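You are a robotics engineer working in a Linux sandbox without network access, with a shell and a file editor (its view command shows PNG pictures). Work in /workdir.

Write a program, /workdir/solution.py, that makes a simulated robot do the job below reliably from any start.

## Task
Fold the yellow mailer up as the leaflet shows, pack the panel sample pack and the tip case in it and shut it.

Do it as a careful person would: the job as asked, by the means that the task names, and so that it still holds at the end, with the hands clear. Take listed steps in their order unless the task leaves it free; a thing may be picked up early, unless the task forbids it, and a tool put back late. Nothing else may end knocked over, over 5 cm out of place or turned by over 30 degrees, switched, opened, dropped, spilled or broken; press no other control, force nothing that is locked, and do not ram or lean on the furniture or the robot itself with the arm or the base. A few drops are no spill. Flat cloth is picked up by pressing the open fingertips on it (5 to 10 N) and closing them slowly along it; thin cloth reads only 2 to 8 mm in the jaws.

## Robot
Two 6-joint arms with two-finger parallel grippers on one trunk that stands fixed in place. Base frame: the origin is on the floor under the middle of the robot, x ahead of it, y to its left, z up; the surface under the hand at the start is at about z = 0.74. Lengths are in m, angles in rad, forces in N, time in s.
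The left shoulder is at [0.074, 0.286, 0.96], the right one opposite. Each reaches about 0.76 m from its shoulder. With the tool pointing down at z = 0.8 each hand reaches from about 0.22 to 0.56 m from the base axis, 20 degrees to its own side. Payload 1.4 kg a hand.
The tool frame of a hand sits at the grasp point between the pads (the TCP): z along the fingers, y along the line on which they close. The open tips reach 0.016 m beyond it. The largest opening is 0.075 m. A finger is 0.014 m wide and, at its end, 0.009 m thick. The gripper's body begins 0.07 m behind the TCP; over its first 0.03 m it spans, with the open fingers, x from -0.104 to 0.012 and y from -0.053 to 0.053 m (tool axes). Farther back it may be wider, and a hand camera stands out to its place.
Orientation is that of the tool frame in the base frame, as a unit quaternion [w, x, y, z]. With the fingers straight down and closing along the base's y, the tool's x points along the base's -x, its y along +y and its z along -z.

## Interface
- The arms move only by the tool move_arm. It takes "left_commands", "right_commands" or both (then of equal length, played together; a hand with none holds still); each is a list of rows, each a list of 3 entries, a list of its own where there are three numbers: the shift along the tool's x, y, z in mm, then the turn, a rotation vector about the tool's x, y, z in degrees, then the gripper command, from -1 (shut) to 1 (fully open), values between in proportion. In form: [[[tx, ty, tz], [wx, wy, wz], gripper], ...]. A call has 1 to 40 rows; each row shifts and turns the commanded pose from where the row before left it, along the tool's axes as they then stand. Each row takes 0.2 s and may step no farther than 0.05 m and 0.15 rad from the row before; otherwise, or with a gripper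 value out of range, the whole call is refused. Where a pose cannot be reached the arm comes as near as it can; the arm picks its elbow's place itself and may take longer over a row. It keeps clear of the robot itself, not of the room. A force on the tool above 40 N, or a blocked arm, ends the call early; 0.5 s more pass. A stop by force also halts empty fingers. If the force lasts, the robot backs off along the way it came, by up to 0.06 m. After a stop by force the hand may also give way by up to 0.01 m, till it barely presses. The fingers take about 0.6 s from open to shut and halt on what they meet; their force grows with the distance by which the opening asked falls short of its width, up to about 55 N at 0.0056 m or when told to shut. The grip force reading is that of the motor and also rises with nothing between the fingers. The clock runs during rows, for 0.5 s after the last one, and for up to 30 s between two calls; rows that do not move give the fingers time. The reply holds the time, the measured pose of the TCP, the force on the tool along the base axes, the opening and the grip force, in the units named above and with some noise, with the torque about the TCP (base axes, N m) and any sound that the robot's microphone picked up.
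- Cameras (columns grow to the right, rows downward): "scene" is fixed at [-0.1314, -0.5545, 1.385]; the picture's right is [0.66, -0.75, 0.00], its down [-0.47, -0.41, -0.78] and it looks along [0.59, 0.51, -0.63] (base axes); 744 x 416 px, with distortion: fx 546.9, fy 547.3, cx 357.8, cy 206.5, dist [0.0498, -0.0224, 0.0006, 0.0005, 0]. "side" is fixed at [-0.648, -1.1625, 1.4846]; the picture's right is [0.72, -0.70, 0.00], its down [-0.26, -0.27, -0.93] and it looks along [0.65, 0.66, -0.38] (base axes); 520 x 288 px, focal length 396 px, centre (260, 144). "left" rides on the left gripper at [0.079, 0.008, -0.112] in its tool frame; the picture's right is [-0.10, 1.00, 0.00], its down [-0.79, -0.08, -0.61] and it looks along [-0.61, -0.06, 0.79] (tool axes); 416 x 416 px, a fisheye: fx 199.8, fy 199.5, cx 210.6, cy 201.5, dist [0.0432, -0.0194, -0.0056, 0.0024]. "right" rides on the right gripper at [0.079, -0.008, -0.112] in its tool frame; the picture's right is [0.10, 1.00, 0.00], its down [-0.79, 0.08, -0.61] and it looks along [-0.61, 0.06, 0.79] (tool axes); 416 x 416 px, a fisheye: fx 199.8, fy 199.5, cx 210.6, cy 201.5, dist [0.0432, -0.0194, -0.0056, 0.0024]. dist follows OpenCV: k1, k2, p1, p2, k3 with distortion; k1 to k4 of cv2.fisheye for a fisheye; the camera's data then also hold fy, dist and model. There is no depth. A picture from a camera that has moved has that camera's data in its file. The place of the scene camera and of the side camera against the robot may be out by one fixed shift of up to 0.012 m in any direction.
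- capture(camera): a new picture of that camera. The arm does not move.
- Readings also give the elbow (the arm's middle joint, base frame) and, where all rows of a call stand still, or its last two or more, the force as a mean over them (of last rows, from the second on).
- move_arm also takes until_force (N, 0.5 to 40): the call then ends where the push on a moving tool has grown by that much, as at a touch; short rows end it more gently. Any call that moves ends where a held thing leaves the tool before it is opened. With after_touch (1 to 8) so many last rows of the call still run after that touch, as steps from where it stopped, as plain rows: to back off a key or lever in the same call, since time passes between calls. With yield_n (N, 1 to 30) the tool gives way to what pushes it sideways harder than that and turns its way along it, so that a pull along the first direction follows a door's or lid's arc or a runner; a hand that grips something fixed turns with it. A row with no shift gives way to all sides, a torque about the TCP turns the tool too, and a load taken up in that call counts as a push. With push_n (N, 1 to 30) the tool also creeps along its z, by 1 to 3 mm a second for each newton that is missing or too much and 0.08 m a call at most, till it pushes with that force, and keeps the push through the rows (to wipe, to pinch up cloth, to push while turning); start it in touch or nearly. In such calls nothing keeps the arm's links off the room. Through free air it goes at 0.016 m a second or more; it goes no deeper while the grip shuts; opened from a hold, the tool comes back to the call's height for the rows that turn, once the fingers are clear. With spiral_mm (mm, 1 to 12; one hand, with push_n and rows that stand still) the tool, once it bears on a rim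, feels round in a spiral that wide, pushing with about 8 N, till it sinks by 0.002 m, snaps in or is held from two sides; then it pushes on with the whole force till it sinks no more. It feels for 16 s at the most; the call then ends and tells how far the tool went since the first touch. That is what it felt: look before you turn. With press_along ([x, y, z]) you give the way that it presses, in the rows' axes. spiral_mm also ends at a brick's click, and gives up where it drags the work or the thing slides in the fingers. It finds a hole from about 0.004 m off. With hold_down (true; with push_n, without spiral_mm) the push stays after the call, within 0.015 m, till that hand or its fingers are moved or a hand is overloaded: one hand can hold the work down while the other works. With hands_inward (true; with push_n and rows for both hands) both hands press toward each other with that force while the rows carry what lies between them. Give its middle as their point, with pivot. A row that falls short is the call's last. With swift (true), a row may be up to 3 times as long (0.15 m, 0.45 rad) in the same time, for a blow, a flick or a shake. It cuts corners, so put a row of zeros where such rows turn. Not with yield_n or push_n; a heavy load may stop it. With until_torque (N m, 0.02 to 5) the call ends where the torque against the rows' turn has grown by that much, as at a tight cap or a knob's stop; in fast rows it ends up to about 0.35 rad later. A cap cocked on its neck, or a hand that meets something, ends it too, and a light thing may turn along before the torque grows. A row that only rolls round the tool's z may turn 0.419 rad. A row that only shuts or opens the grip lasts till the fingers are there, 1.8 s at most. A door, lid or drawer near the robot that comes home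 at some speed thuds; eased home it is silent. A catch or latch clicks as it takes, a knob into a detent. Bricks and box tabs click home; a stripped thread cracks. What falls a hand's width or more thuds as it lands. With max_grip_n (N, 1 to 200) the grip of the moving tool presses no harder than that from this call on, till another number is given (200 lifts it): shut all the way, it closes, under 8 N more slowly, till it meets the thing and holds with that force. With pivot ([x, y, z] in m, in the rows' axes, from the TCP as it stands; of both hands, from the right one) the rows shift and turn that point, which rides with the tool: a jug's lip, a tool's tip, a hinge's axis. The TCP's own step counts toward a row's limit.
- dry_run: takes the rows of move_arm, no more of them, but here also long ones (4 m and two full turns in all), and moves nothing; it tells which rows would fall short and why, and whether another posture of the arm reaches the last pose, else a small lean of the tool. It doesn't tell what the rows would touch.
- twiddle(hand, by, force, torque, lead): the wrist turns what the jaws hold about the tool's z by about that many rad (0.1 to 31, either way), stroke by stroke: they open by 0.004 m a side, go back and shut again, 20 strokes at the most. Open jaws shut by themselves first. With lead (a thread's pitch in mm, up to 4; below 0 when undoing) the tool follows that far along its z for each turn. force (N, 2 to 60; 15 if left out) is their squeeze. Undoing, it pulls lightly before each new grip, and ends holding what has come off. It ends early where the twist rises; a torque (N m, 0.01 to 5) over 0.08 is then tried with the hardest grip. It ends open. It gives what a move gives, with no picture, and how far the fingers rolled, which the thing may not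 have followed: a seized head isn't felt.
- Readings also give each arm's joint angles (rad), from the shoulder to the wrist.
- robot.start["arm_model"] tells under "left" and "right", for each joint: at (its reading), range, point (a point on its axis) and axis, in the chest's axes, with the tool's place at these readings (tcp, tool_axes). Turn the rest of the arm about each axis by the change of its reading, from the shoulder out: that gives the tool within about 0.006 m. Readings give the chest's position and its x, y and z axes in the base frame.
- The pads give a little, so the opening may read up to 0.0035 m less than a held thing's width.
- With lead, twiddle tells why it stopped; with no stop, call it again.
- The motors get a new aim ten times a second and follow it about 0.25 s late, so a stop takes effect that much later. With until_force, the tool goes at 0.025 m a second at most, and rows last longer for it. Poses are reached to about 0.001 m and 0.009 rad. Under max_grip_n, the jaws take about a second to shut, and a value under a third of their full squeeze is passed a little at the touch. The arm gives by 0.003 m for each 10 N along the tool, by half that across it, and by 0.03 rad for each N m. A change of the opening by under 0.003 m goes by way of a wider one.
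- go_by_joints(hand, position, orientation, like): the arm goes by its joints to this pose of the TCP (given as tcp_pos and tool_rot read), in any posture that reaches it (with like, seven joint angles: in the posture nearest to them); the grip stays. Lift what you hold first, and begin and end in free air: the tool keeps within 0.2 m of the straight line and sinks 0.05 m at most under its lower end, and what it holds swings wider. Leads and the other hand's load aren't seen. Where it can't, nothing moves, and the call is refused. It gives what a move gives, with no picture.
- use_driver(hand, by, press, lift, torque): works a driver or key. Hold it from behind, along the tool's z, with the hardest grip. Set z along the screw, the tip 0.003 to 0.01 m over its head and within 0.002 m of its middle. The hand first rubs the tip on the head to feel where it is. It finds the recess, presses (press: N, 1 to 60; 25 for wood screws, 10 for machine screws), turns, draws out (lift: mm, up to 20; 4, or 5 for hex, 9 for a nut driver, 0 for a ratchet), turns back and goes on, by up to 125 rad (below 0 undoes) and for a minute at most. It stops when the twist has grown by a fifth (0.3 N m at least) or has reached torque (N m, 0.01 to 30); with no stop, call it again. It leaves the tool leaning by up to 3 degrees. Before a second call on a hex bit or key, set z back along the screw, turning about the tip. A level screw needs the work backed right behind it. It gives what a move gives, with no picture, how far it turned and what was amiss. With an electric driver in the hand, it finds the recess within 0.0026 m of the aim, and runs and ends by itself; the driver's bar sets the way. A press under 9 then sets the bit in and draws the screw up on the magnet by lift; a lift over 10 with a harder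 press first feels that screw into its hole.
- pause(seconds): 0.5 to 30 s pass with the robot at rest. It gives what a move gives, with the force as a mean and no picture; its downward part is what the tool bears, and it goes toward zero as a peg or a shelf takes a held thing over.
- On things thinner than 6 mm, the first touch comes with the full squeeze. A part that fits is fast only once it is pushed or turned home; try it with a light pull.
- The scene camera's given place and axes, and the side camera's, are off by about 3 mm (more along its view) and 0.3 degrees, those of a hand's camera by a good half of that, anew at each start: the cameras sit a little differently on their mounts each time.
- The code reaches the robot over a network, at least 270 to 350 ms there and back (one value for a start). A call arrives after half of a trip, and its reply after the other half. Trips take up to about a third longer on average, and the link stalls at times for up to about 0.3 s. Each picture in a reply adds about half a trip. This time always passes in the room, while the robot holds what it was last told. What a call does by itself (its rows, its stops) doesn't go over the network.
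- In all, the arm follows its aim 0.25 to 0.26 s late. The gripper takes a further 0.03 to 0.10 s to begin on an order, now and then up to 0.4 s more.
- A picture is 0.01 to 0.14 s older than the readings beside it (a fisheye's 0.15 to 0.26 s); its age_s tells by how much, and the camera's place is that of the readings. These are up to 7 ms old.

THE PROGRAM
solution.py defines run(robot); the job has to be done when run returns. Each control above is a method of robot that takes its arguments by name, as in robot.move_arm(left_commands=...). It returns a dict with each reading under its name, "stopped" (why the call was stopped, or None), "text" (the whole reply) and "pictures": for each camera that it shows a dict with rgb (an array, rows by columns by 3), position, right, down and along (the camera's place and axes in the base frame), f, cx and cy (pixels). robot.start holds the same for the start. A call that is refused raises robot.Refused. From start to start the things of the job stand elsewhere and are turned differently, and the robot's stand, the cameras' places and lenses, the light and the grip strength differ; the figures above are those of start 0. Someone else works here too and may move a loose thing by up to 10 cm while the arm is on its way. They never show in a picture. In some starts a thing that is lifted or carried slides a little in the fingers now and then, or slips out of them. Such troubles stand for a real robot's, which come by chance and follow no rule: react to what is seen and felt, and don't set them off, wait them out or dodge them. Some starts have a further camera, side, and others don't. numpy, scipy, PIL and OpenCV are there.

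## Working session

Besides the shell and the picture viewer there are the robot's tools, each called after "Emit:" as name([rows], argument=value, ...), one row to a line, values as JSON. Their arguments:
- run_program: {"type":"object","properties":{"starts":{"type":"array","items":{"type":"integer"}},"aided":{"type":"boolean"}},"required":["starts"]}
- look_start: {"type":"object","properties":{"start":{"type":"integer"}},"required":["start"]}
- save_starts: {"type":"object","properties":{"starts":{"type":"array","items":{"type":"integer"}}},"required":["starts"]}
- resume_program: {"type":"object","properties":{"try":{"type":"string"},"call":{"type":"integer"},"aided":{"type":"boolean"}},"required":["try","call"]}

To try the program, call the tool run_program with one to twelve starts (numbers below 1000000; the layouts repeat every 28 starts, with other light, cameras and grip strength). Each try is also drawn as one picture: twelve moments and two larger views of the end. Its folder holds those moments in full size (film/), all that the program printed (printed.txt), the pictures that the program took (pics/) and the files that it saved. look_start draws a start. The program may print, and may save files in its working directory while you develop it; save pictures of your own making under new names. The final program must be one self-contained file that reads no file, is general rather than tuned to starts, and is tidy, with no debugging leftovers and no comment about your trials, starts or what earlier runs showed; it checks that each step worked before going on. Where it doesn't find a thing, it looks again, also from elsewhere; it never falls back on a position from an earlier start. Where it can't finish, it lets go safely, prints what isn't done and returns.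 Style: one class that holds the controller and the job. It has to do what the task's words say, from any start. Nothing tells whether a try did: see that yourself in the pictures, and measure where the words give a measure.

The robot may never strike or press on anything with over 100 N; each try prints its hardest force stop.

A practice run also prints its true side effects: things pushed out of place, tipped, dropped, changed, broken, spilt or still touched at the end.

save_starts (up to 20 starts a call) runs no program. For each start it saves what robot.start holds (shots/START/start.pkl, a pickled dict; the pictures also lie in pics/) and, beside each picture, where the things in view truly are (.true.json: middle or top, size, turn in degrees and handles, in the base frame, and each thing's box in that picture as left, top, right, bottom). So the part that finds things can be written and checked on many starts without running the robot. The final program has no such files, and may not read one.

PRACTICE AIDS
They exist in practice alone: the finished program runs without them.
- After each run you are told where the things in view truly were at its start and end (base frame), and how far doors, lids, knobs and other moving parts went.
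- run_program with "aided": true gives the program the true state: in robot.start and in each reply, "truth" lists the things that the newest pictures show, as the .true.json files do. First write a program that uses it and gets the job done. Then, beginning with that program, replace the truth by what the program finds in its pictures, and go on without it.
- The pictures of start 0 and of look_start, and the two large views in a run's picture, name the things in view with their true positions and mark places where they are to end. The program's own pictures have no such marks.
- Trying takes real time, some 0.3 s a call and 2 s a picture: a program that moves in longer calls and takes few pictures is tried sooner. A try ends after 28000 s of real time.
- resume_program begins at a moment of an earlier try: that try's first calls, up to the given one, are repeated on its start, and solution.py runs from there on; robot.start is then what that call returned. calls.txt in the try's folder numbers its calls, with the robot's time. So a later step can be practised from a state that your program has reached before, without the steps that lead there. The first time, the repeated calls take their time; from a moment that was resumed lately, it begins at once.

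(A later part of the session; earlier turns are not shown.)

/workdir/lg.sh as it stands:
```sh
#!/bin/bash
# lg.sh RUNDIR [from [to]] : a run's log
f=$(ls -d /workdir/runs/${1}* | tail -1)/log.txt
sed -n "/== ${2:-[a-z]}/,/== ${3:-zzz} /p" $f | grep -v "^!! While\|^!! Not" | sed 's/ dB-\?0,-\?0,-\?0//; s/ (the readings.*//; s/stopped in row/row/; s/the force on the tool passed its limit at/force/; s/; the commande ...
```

```bash
cd /workdir; cat src/f_hold.py; cat hx.py
```

```text
    # ------------------------------------------------------------------ holding and moving the box

    def note(self, *what):
        pass

    def look(self, side):
        return self.fit(self.snap(side))

    def watch(self, side, angles=(), shift=3, yaw=2.5):
        """Look again after a touch that has left creases at about these angles: name -> (angle, spread)."""
        for name, (angle, spread) in dict(angles).items():
            self.expect(name, angle, spread)
        self.box_may_have_moved(shift, yaw)
        return self.look(side)

    def approach(self, side, pose, opening):
        """Go to a pose near the box, and make sure from there that the box is still where it was."""
        before = self.box()
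        self.travel(side, pose, opening)
        self.watch(side, shift=1.5, yaw=1)
        if self.apart(before, self.box()) > 30:
            raise Mishap("the mailer has moved")

    def posed(self, angles):
        """The panels' frames with some creases at other angles."""
        state = self.state.copy()
        for name, angle in angles.items():
            state[FOLD + INDEX[name]] = angle
        return self.panel_frames(state)

    def pin(self, side, place, lean, force):
        """Press the card onto the table with shut fingertips, and keep pressing."""
        self.let_go(side)
        pose = lambda height: self.at((side * place[0], place[1], height), 90 - 90 * side, (side * lean[0], lean[1]))
        self.approach(side, pose(70), 0)
        near = pose(CARD + 5 + np.hypot(*lean) / 7)
        self.move(side, near, step=15)
        self.settle(side, near)
        self.holding[side] = "pin", side
        self.push(side, 6, 4)
        self.push(side, 5, force, hold_down=True)
        self.note("pinned", side)

    def clasp(self, side, grip, thinnest=.9, thickest=7):
        """Shut the jaws, and check that they hold card."""
        self.stay(side, 4, 0, max_grip_n=200)
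        self.holding[side] = grip
        self.note(grip[0], side)
        if not thinnest < self.width(side) < thickest:
            raise Mishap(f"the {HAND[side]} hand missed the {grip[0]}")

    def take(self, side, kind, end=None):
        """Have the hand hold the box, by one of its grips."""
        grip = kind, side if end is None else end
        if self.holding.get(side) != grip:
            self.let_go(side)
            if "front" in kind:
                self.park(-side)
            {"front": self.grip_front, "upright front": self.grip_upright_front, "ear": self.grip_back_ear,
             "wall": self.grip_wall, "lid": self.grip_lid}[kind](side, grip)

    def let_go(self, side):
        """Open the jaws and draw the hand clear of what it holds."""
        if self.holding.get(side, (None,))[0] in ITEMS and self.holds(side):
            self.rise(side, 110)
            self.travel(side, raised(self.holding[side][1], 50))
            return self.set_down(side, raised(self.holding[side][1], 1), 60, 16)
        kind = self.holding.pop(side, (None,))[0]
        if kind in ITEMS:
            self.items.pop(kind, None)
            self.stay(side, 3, 75, max_grip_n=200)
        elif kind == "front":
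            self.rebase(side)
            pose, out = self.true_pose(side), -self.box()[:3, 1]
            self.move(side, (pose, 12), (frame(place=out * 6) @ pose, 40), (frame(place=out * 22) @ pose, 72), step=6)
            self.expect("front", 44, 10)
        elif kind not in (None, "pin"):
            self.stay(side, 3, 34)
        if kind:
            self.rebase(side)
            clear = self.true_pose(side) @ frame(place=(0, 0, -90 if kind == "lid" else -62))
            self.move(side, clear, raised(clear, 20), step=15)
            self.watch(side)

    def grip_front(self, side, grip):
        """Take the half raised front wall from above; it comes upright as the jaws close and rise with its edge."""
        def astride(angle, slack):
            out, up = 58.4 * polar(angle)
            height = 4.5 + max(.85 * (up - 58.4 * polar(start)[1]), up - 41)
            return self.at((grip[1] * 50, -54 - out / 2, height), 90 - 90 * grip[1]), min(out + CARD + slack, 75)

        start = min(self.angle("front"), 85)
        self.approach(side, raised(astride(start, 22)[0], 80), astride(start, 22)[1])
        start = min(self.angle("front"), 85)
        self.move(side, astride(start, 22))
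        self.settle(side, astride(start, 22)[0], 2)
        self.move(side, astride(start, 10), *[astride(angle, 0) for angle in np.linspace(start, 88, 8)], astride(90, 7), astride(90, 7))
        seated = self.at((grip[1] * 50, -54, 19), 90 - 90 * grip[1])
        self.move(side, seated, step=5)
        self.settle(side, seated, 2)
        self.clasp(side, grip)
        self.watch(side, {"front": (90, 4)})

    def grip_upright_front(self, side, grip):
        """Take the creased front wall from above, and hold it a little short of upright."""
        def astride(angle):
            return self.at((side * 38, -54 - 24 / np.tan(np.radians(angle)), 24), 90 - 90 * side, (side * 27, angle - 90))

        start = np.clip(self.angle("front"), 70, 90)
        self.approach(side, astride(start) @ frame(place=(0, 0, -75)), 36)
        self.move(side, astride(start), astride(84))
        self.settle(side, astride(84), 1.5)
        self.clasp(side, grip)
        self.watch(side, {"front": (84, 3)})

    def grip_back_ear(self, side, grip):
        """Take a back ear, bring the back wall upright by it and press the box down."""
        def astride(angle):
            ear = self.posed({"back": angle, "back ear" + END[side]: 90})[INDEX["back ear" + END[side]]]
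            return self.at(apply(ear, (side * 117, 84, CARD / 2)), -90, (0, 47 - angle))

        self.approach(side, raised(astride(self.angle("back")) @ frame(place=(0, 0, -50)), 30), 32)
        start = self.angle("back")
        self.move(side, astride(start) @ frame(place=(0, 0, -50)), astride(start))
        self.settle(side, astride(start), 1.5)
        self.clasp(side, grip)
        self.move(side, *[astride(angle) for angle in np.linspace(start, 91, 4)], step=6)
        self.press_down(side)
        self.watch(side, {"back": (89, 3), "back ear" + END[side]: (90, 2)})

    def grip_wall(self, side, grip):
        """Take a finished side wall; the hand leans the farther forward once the wings are being folded."""
        y, lean = (-15, 40) if self.angle("tuck") > 30 else (-8, 33)
        astride = lambda z: self.at((side * 85, y, z), -90, (0, -lean))
        self.approach(side, astride(85), 36)
        self.move(side, astride(85), astride(35))
        self.settle(side, astride(35))
        self.clasp(side, grip, 4, 14)

    def at_lid(self, side, out, up, inward, lean):
        """Pose of a hand that comes from the side, with its jaws across the lid's plane."""
        lid = self.panel_frames(self.state)[INDEX["lid"]] @ frame(turn((-np.pi / 2, 0, 0)), (0, 113.1, CARD / 2))
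        return self.box() @ lid @ tool((side * out, -inward, up), 90 - 90 * side, (side * lean, 0))

    def grip_lid(self, side, grip):
        """Take the upright lid from the side, over its flat wing."""
        self.approach(side, self.at_lid(side, 165, 80, 0, 66), 36)
        self.move(side, self.at_lid(side, 140, 70, 0, 66), self.at_lid(side, 64, 50, 0, 66))
        self.settle(side, self.at_lid(side, 64, 50, 0, 66), 1.5)
        self.clasp(side, grip)

    def carry(self, side, way):
        """Slide the box, which the hand holds, through places (x, y, z, yaw)."""
        self.park(-side)
        self.rebase(side)
        hold, places = inverse(self.box()) @ self.true_pose(side), np.vstack([self.state[BOX], *way])
        places[:, 3] = np.unwrap(places[:, 3], period=360)
        places[1:-1] = (places[:-2] + 2 * places[1:-1] + places[2:]) / 4
        self.move(side, *[raised(planar(*place), 5) @ hold for place in places], planar(*places[-1]) @ hold, step=12)
        self.placed(side, hold)

    def placed(self, side, hold):
        """Take the box's place from the hand that holds it, and check it in a picture."""
        self.set_box(self.true_pose(side) @ inverse(hold))
        self.watch(side, shift=4)
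        self.note("placed", side)
        if self.width(side) < .9:
            raise Mishap("the mailer has slipped out")

    def grips(self):
        """The ways in which the box can be moved as it is now: hand, kind of grip, end of the box."""
        if any(self.rolled(side) for side in HAND):
            return [(side, "wall", side) for side in HAND if self.rolled(side)]
        if self.angle("front") > 65 and all(kind != "front" for kind, _ in self.holding.values()):
            return [(side, "upright front", side) for side in HAND]
        return [(side, "front", end) for side in HAND for end in HAND]

    def bring(self, step, side, favourite=None, avoid=None):
        """Slide the box to where there is room for a step, if need be by one grip after another."""
        judge = lambda places: self.fitness(step, side, places, avoid)
        for _ in range(4):
            cost, plans = judge(self.state[BOX][None])[1][0] + (abs(wrap(self.state[BOX][3] + 90)) > 66) * 1e4, []
            for hand, *grip in self.grips():
                hold, held = grip_pose(*grip), self.holding.get(hand) == tuple(grip)
                if cost > 30 and (held or self.ease(hand, self.box() @ hold) > 3):
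                    price, _, way = self.route(hand, hold, judge)
                    if way:
                        plans.append((price + 25 * (not held) + 25 * (hand != favourite), hand, grip, way))
            if not plans or min(plans)[0] > cost + 25:
                break
            _, hand, grip, way = min(plans)
            self.take(hand, *grip)
            self.carry(hand, way)
        self.note("room %s %.0f %s" % (step, judge(self.state[BOX][None])[0][0], self.state[BOX].round()))

    def nudge(self, pose, points, normals, middle, gyration, worth, height=0):
        """Push a thing along the table at that point of its rim after which `worth` rates its pose highest."""
        pushes, arms = -50 * normals, points - middle
        spins = np.cross(arms, pushes)[:, 2] / (gyration ** 2 + (arms ** 2).sum(1))
        ends = pose @ planar(*(points + pushes).T, np.degrees(spins)) @ planar(*(-points).T, 0)
        points, ways, plans = apply(pose, points * (1, 1, 0)), -normals @ pose[:3, :3].T, []
        values = worth(ends)
        for index in np.argsort(-values)[:24]:
            for side in HAND:
                bearing = np.degrees(np.arctan2(*(self.arms[side]["points"][0] - points[index])[1::-1]))
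                leans = [size * ways[index, :2] for size in (7, 18)] + [size * polar(bearing) for size in (25, 42) if height]
                for lean in leans:
                    for facing in bearing + np.arange(-90, 91, 45):
                        stroke = np.array([tool(points[index] + ways[index] * along + UP * up, facing, lean)
                                           for along, up in ((-24 - height, 60), (-24 - height, 7), (42, 7))])
                        if self.ease(side, stroke).min() > 4:
                            plans.append((np.linalg.norm(lean) / 10 - values[index], len(plans), side, stroke))
        for _, _, side, stroke in sorted(plans):
            if self.hand_room(side, stroke[1], 0) > 3:
                self.park(-side)
                self.travel(side, stroke[0], 0)
                self.move(side, stroke[1])
                self.settle(side, stroke[1])
                self.push(side, 7, 3)
                shift = frame(place=stroke[2][:3, 3] - stroke[1][:3, 3])
                self.play(side, [(blend(self.command[side], shift @ self.command[side], k / 14), 0) for k in range(1, 15)],
                          push_n=3, press_along=self.downward(side))
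                self.note("nudged", side)
                self.rise(side, 130)
                return side
        raise Mishap("no place to push at is in reach")
"dev harness"
import sys,pickle,glob,copy,types,os
sys.path.insert(0,'/workdir')
from job import *
np.set_printoptions(suppress=True,precision=1,linewidth=200)
NAME={'front wall':'front','back wall':'back','lid':'lid','tuck flap':'tuck'}
for s_,e_ in (('left','-'),('right','+')):
    for a_,b_ in {'front ear':'front ear','back ear':'back ear','outer wall':'outer','wall top':'top','inner wall':'inner','lid wing':'wing'}.items(): NAME[s_+' '+a_]=b_+e_
SH=lambda n:n.replace('front ear','fe').replace('back ear','be').replace('front','F').replace('back','B').replace('outer','o').replace('inner','i').replace('top','t').replace('wing','w')
class Spy:
    def __init__(s,robot,n0=0):
        s.robot=robot; s.start=robot.start; s.Refused=robot.Refused; s.n=n0; s.ang={}; s.things={}; s.fresh=set(); s.see(robot.start)
    def see(s,r):
        if 'truth' not in r: return
        s.fresh=set()
        for t in r['truth']:
            s.things[t['name']]=t
            if 'now' in t and t['name'][14:] in NAME: s.ang[NAME[t['name'][14:]]]=t['now']; s.fresh.add(NAME[t['name'][14:]])
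    def __getattr__(s,k):
        f=getattr(s.robot,k)
        def g(**kw):
            r=f(**kw); s.n+=1; s.see(r)
            if k!='dry_run':
                if r.get('stopped') and 'until_force' not in kw: print('  STOP#%d'%s.n,r['stopped'][:110])
                for a,b in r.items():
                    if 'out of reach' in a: print('  SHORT#%d'%s.n,a[:5],str(b)[-110:])
                for m in re.findall(r'[^\n]*(?:click|thud|crack|sound)[^\n]*',r.get('text','')): print('  #%d'%s.n,m[:90])
            return r
        return g
LOG=open('log.txt','w',buffering=1) if os.path.basename(os.path.dirname(os.getcwd()))=='runs' else sys.stdout
def print(*a): LOG.write(' '.join(map(str,a))+'\n')
import job,builtins,traceback,time
job.print=lambda *a:(print('!!',*a),builtins.print(str(a[0])[:90]))
class Dev(MailerJob):
    oracle=0; quiet=0
    def __init__(s,robot,run=None,mark=None):
        s.shots=[]; s.marks={}; s.gauge=np.zeros(4)
        if run is None: super().__init__(Spy(robot)); return
        s.marks=pickle.load(open(f'/workdir/runs/{run}/marks.pkl','rb')); m=copy.deepcopy(s.marks[mark]); s.marks={k:v for k,v in s.marks.items() if v['n']<=m['n']}
        s.__dict__.update(m['d']); s.robot=Spy(robot,m['n']); s.robot.ang={**m['ang'],**s.robot.ang}; s.robot.things={**m['things'],**s.robot.things}
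        if 't' in robot.start: s.reading=robot.start
        s.build_card_model()
    def core(s): return {k:v for k,v in s.__dict__.items() if k not in ('robot','shots','marks','panel_map','oracle','quiet')}
    def mark(s,name):
        d=s.core(); d['reading']={k:v for k,v in s.reading.items() if k!='pictures'}
        s.marks[name]=copy.deepcopy(dict(d=d,n=s.robot.n,ang=s.robot.ang,things=s.robot.things)); print(f'== {name} call {s.robot.n} t {s.reading["t"]:.0f}'); pickle.dump(s.marks,open('marks.pkl','wb'))
    def save(s): pickle.dump(s.marks,open('marks.pkl','wb')); pickle.dump(s.shots,open('shots.pkl','wb'))
    def make_shot(s,side,p):
        s.shots.append(dict(side=side,p=p,reading={k:v for k,v in s.reading.items() if k not in('pictures','truth')},state=s.state.copy(),cov=s.cov.copy(),ang=dict(s.robot.ang),fresh=set(s.robot.fresh),things=dict(s.robot.things),n=s.robot.n,arms=s.arms,mounts=copy.deepcopy(s.mounts),holding=dict(s.holding),items=dict(s.items),gauge=s.gauge,by=[f.name for f in traceback.extract_stack()[-7:-2]]))
        return super().make_shot(side,p)
    def truebox(s):
        t=s.robot.things['yellow mailer']; return np.array([t['centre'][0]*1000,t['centre'][1]*1000,740,t['yaw']])
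    def tell(s,tag='',side=None,across=0):
        o=f'{tag} #{s.robot.n}'
        if side:
            z=(inverse(s.box())@s.true_pose(side))[:3,2]; f=lambda v:','.join('%.0f'%(x+0.) for x in np.round(v)+0.)
            o+=f" {f(s.where(side,across))} ln{f(np.degrees(np.arctan2(-z[:2],-z[2])))} F{f(s.box()[:3,:3].T@np.array(s.reading[HAND[side]+'_ft_force']))}"
        if 'yellow mailer' in s.robot.things:
            b=s.truebox(); d=b-s.state[BOX]-s.gauge; d[3]=wrap(d[3]); d[:2]=s.box()[:2,:2].T@d[:2]; tl=s.robot.things['yellow mailer']['tilt']
            if np.abs(d[[0,1,3]]).max()>2.5 or tl>1: o+=' dB%.0f,%.0f,%.0f'%tuple(d[[0,1,3]])+(f' tilt{tl}' if tl>1 else '')
            o+=' '+' '.join(f'{SH(k).replace(" ","")}={v:.0f}' for k,v in s.robot.ang.items() if abs(v-getattr(s,'told',{}).get(k,0))>=2)
            s.told={k:v if abs(v-getattr(s,'told',{}).get(k,0))>=2 else getattr(s,'told',{}).get(k,0) for k,v in s.robot.ang.items()}
        print(o)
    def note(s,tag='',side=None,across=0):
        if side: tag+=' w%.1f g%.0f'%(s.width(side),s.reading[HAND[side]+'_grasp_force'])
        if side and not s.quiet: s.robot.capture(camera='scene')
        s.tell(tag,side,across)
    def look(s,side):
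        if not s.oracle: return super().look(side)
        s.snap(side); s.truth(); s.shots[-1].update(ang=dict(s.robot.ang),things=dict(s.robot.things),fresh=s.shots[-1]['fresh']|s.robot.fresh); return 1
    def truth(s):
        "set the estimate from the truth"
        s.robot.capture(camera='scene'); b=s.truebox()-s.gauge; b[3]=s.state[BOX][3]+wrap(b[3]-s.state[BOX][3])
        for i,sp in ((0,.7),(1,.7),(3,.5)): s.loosen(BOX.start+i,sp,b[i])
        for n,a in s.robot.ang.items(): s.expect(n,a,1)
    def explore(s):
        super().explore()
        if 'yellow mailer' in s.robot.things:
            s.robot.capture(camera='scene'); s.gauge=s.truebox()-s.state[BOX]; s.gauge[3]=wrap(s.gauge[3]); print('gauge',s.gauge,'box',s.state[BOX],{k:v[:2,3] for k,v in s.items.items()})
    def achieve(s,what,done,action,tries=None):
        key=''.join(w[0] for w in what.split() if w!='the')+{'left':'','right':''}.get('','')
        if s.past:
            if key==s.past: s.past=None
            else: return True
        s.mark(key); c=[0]
        def act():
            c[0]+=1
            if c[0]>1: s.mark(key+str(c[0]))
            action(); s.tell(' end')
        ok=super().achieve(what,done,act,s.tries.get(key,s.tries['']))
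        s.summary+=f' {key}:{c[0]}'
        return ok and key!=s.until
    def go(s,start=None,until=None,tries=3,**more):
        s.past=start and start.rstrip('0123456789'); s.until=until; s.tries={'':tries,'rfw':6,**more}; s.summary=''
        try: s.run()
        except Exception: builtins.print(traceback.format_exc()[-600:]); print(traceback.format_exc())
        finally: s.mark('end'); s.save(); builtins.print(s.summary)
```

```bash
cd /workdir; ./lg.sh 081_start19 rrw | cut -c1-260; ./lg.sh 081_start24 rrw | cut -c1-260; ls runs/081_start0; sed -n 388,414p runs/081_start0/calls.txt | cut -c1-260
```

```text
== rrw call 334 t 817
room roll 12 [372.  96. 741. -93.] #334 
ear w1.7 g55 #348 -85,33,38 ln0,-30 F0,-3,2 
under w0.0 g39 #360 198,-8,14 ln44,-39 F1,-2,-3 dB-1,2,0 tilt12 B=92 o-=12
  STOP#364 row 2 (left hand): force 43 N
== rrw2 call 373 t 884
room roll 12 [377.  93. 741. -94.] #373 B=81 o-=1
ear w1.7 g55 #382 -84,29,37 ln0,-34 F-1,0,0 
  STOP#386 row 2 (left hand): force 45 N
== rrw3 call 391 t 913
room roll 15 [382.  90. 741. -94.] #391 
ear w1.5 g55 #398 -84,29,37 ln0,-34 F-2,-1,0 
  STOP#409 row 10 (right hand): force 45 N
  SHORT#410 right row 4 (row 4: the arm would meet the robot's body; short by 0.006 m and 0.0 rad)
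== end call 416 t 955
== rrw call 378 t 874
room roll 13 [424. -59. 742. -94.] #378 
ear w1.5 g50 #390 -85,31,39 ln0,-29 F-1,-3,1 be-=90
under w0.0 g35 #402 198,-10,13 ln44,-39 F1,3,-2 dB-1,2,0 tilt12 B=93 o-=12
raised w0.0 g36 #408 145,-8,86 ln43,-39 F2,1,-1 dB1,3,-1 o+=54 t+=8 i+=7 o-=2 be-=92
upright w58.8 g0 #410 116,6,77 ln29,-38 F18,-2,3 dB-11,10,1 o+=65 t+=5 i+=4
  STOP#411 row 12 (right hand): force 43 N
== rrw2 call 421 t 944
room roll 26 [446. -35. 742. -95.] #421 o+=32 t+=1 i+=1 B=82 be-=89
ear w1.3 g50 #429 -84,26,34 ln0,-35 F1,1,0 be-=91
under w0.1 g39 #441 184,-13,35 ln44,-38 F0,1,-4 B=93
raised w0.1 g38 #447 141,-11,85 ln44,-38 F-1,2,1 o+=60 t+=3
upright w58.6 g0 #449 114,-3,74 ln30,-37 F15,-2,4 dB-14,7,0 o+=64 t+=6 i+=6 fe-=92 be-=95
over w40.0 g0 #452 128,-14,39 ln12,-33 F24,-4,11 dB-45,8,-6 o+=56 t+=14 i+=15 fe-=104 be-=108
wrapped w30.9 g0 #455 130,-24,15 ln-10,-31 F8,-1,4 dB-51,8,-11 o+=16 t+=99 i+=24 fe-=107 be-=113
pinched w0.0 g38 #458 97,-23,7 ln-3,-30 F10,-4,3 dB-51,8,-11 t+=96 i+=21 F=86
 end #465 o+=36 t+=62
== rrw3 call 465 t 1014
upright front w2.5 g51 #477 -39,-55,25 ln-27,-7 F0,3,0 B=78 fe-=90 F=84 be-=89
placed w2.5 g50 #483 -37,-58,25 ln-27,-6 F-1,-2,0 
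room roll 22 [473. -12. 742. -91.] #483 
ear w1.7 g50 #494 -84,31,39 ln0,-30 F0,0,4 
upright w60.4 g0 #509 93,-9,84 ln36,-36 F1,-3,-2 o+=40 t+=77 i+=23 B=93 be-=92
over w42.8 g2 #512 101,7,58 ln19,-38 F11,-7,20 dB-5,5,2 o+=66 t+=93 i+=13 fe+=97
  STOP#514 row 6 (right hand): force 42 N
== end call 524 t 1130
calls.txt
film
film.png
log.txt
marks.pkl
pics
printed.txt
shots.pkl
solution.py
388 900.5 s move_arm
389 900.7 s capture
390 901.2 s capture
391 905.3 s move_arm
392 906.9 s move_arm
393 909.1 s move_arm
394 909.4 s capture
395 909.8 s capture
396 913.6 s move_arm
397 913.9 s capture
398 914.4 s capture
399 917.2 s move_arm
400 919.0 s move_arm
401 919.3 s capture
402 921.7 s move_arm
403 923.9 s move_arm
404 925.5 s move_arm
405 926.7 s move_arm
406 927.0 s capture
407 927.5 s capture
408 930.9 s move_arm
409 931.2 s capture
410 931.6 s capture
411 933.0 s move_arm
412 935.8 s move_arm
413 938.0 s move_arm
414 938.3 s capture
```

```bash
cd /workdir; ls runs/081_start24/pics | tail -75 | tr '\n' ' '; cat mont.py
```

```text
454_scene.png 459_left.json 459_left.png 460_scene.json 460_scene.png 462_right.json 462_right.png 463_scene.json 463_scene.png 466_scene.json 466_scene.png 472_scene.json 472_scene.png 474_scene.json 474_scene.png 477_scene.json 477_scene.png 480_scene.json 480_scene.png 483_scene.json 483_scene.png 489_right.json 489_right.png 490_scene.json 490_scene.png 493_left.json 493_left.png 494_scene.json 494_scene.png 497_left.json 497_left.png 498_scene.json 498_scene.png 502_scene.json 502_scene.png 503_left.json 503_left.png 504_scene.json 504_scene.png 506_left.json 506_left.png 507_scene.json 507_scene.png 508_scene.json 508_scene.png 511_left.json 511_left.png 512_scene.json 512_scene.png 514_left.json 514_left.png 515_scene.json 515_scene.png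 519_scene.json 519_scene.png 524_left.json 524_left.png 525_scene.json 525_scene.png 527_right.json 527_right.png 528_scene.json 528_scene.png 534_scene.json 534_scene.png 537_scene.json 537_scene.png 542_right.json 542_right.png 543_scene.json 543_scene.png 547_left.json 547_left.png 548_scene.json 548_scene.png "montage of a run's pictures: mont.py RUN n1 n2 .. (call numbers); scene pictures are cropped round the box"
import sys,glob,json,cv2,numpy as np
d=glob.glob(f'/workdir/runs/{sys.argv[1]}*')[0]; fs=sorted(glob.glob(d+'/pics/*.png')); T=[]
for a in sys.argv[2:]:
    f=glob.glob(d+f'/film/{a[1:]}*')[0] if a[0]=='f' else min(fs,key=lambda f:abs(int(f.split('/')[-1].split('_')[0])-int(a)))
    im=cv2.imread(f)
    if im.shape[1]>im.shape[0]:
        y=(np.minimum(im[...,2],im[...,1]).astype(int)-im[...,0]>50); y[:,int(.62*im.shape[1]):]=0; r,c=np.nonzero(y); S=int(im.shape[0]*.62)
        r0=int(np.clip(np.median(r)-S*.58,0,im.shape[0]-S)); c0=int(np.clip(np.median(c)-S/2,0,im.shape[1]-S)); im=im[r0:r0+S,c0:c0+S]
    im=cv2.resize(im,(340,340),interpolation=cv2.INTER_CUBIC); cv2.putText(im,f.split('/')[-1][:9],(4,14),0,.5,(0,0,255),1); T.append(im)
n=min(4,len(T)); T+=[0*T[0]]*(-len(T)%n)
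cv2.imwrite('/workdir/v/m.png',np.vstack([np.hstack(T[i:i+n]) for i in range(0,len(T),n)]))
```

```bash
cd /workdir; ls runs/081_start24/pics | grep png | sed -n '120,175p' | tr '\n' ' '; python3 mont.py 081_start24 425 431 433 435 466 472 474 477
```

```text
309_scene.png 311_right.png 312_scene.png 313_scene.png 315_left.png 316_scene.png 319_scene.png 324_left.png 325_scene.png 327_left.png 328_scene.png 331_scene.png 336_left.png 337_scene.png 339_left.png 340_scene.png 343_scene.png 348_left.png 349_scene.png 352_right.png 353_scene.png 356_left.png 357_scene.png 361_scene.png 362_left.png 363_scene.png 365_left.png 366_scene.png 367_scene.png 369_right.png 370_scene.png 373_scene.png 378_right.png 379_scene.png 381_right.png 382_scene.png 385_scene.png 390_right.png 391_scene.png 393_right.png 394_scene.png 397_scene.png 402_right.png 403_scene.png 407_left.png 408_scene.png 410_left.png 411_scene.png 415_scene.png 420_left.png 421_scene.png 423_right.png 424_scene.png 427_scene.png 433_scene.png 435_scene.png 
```

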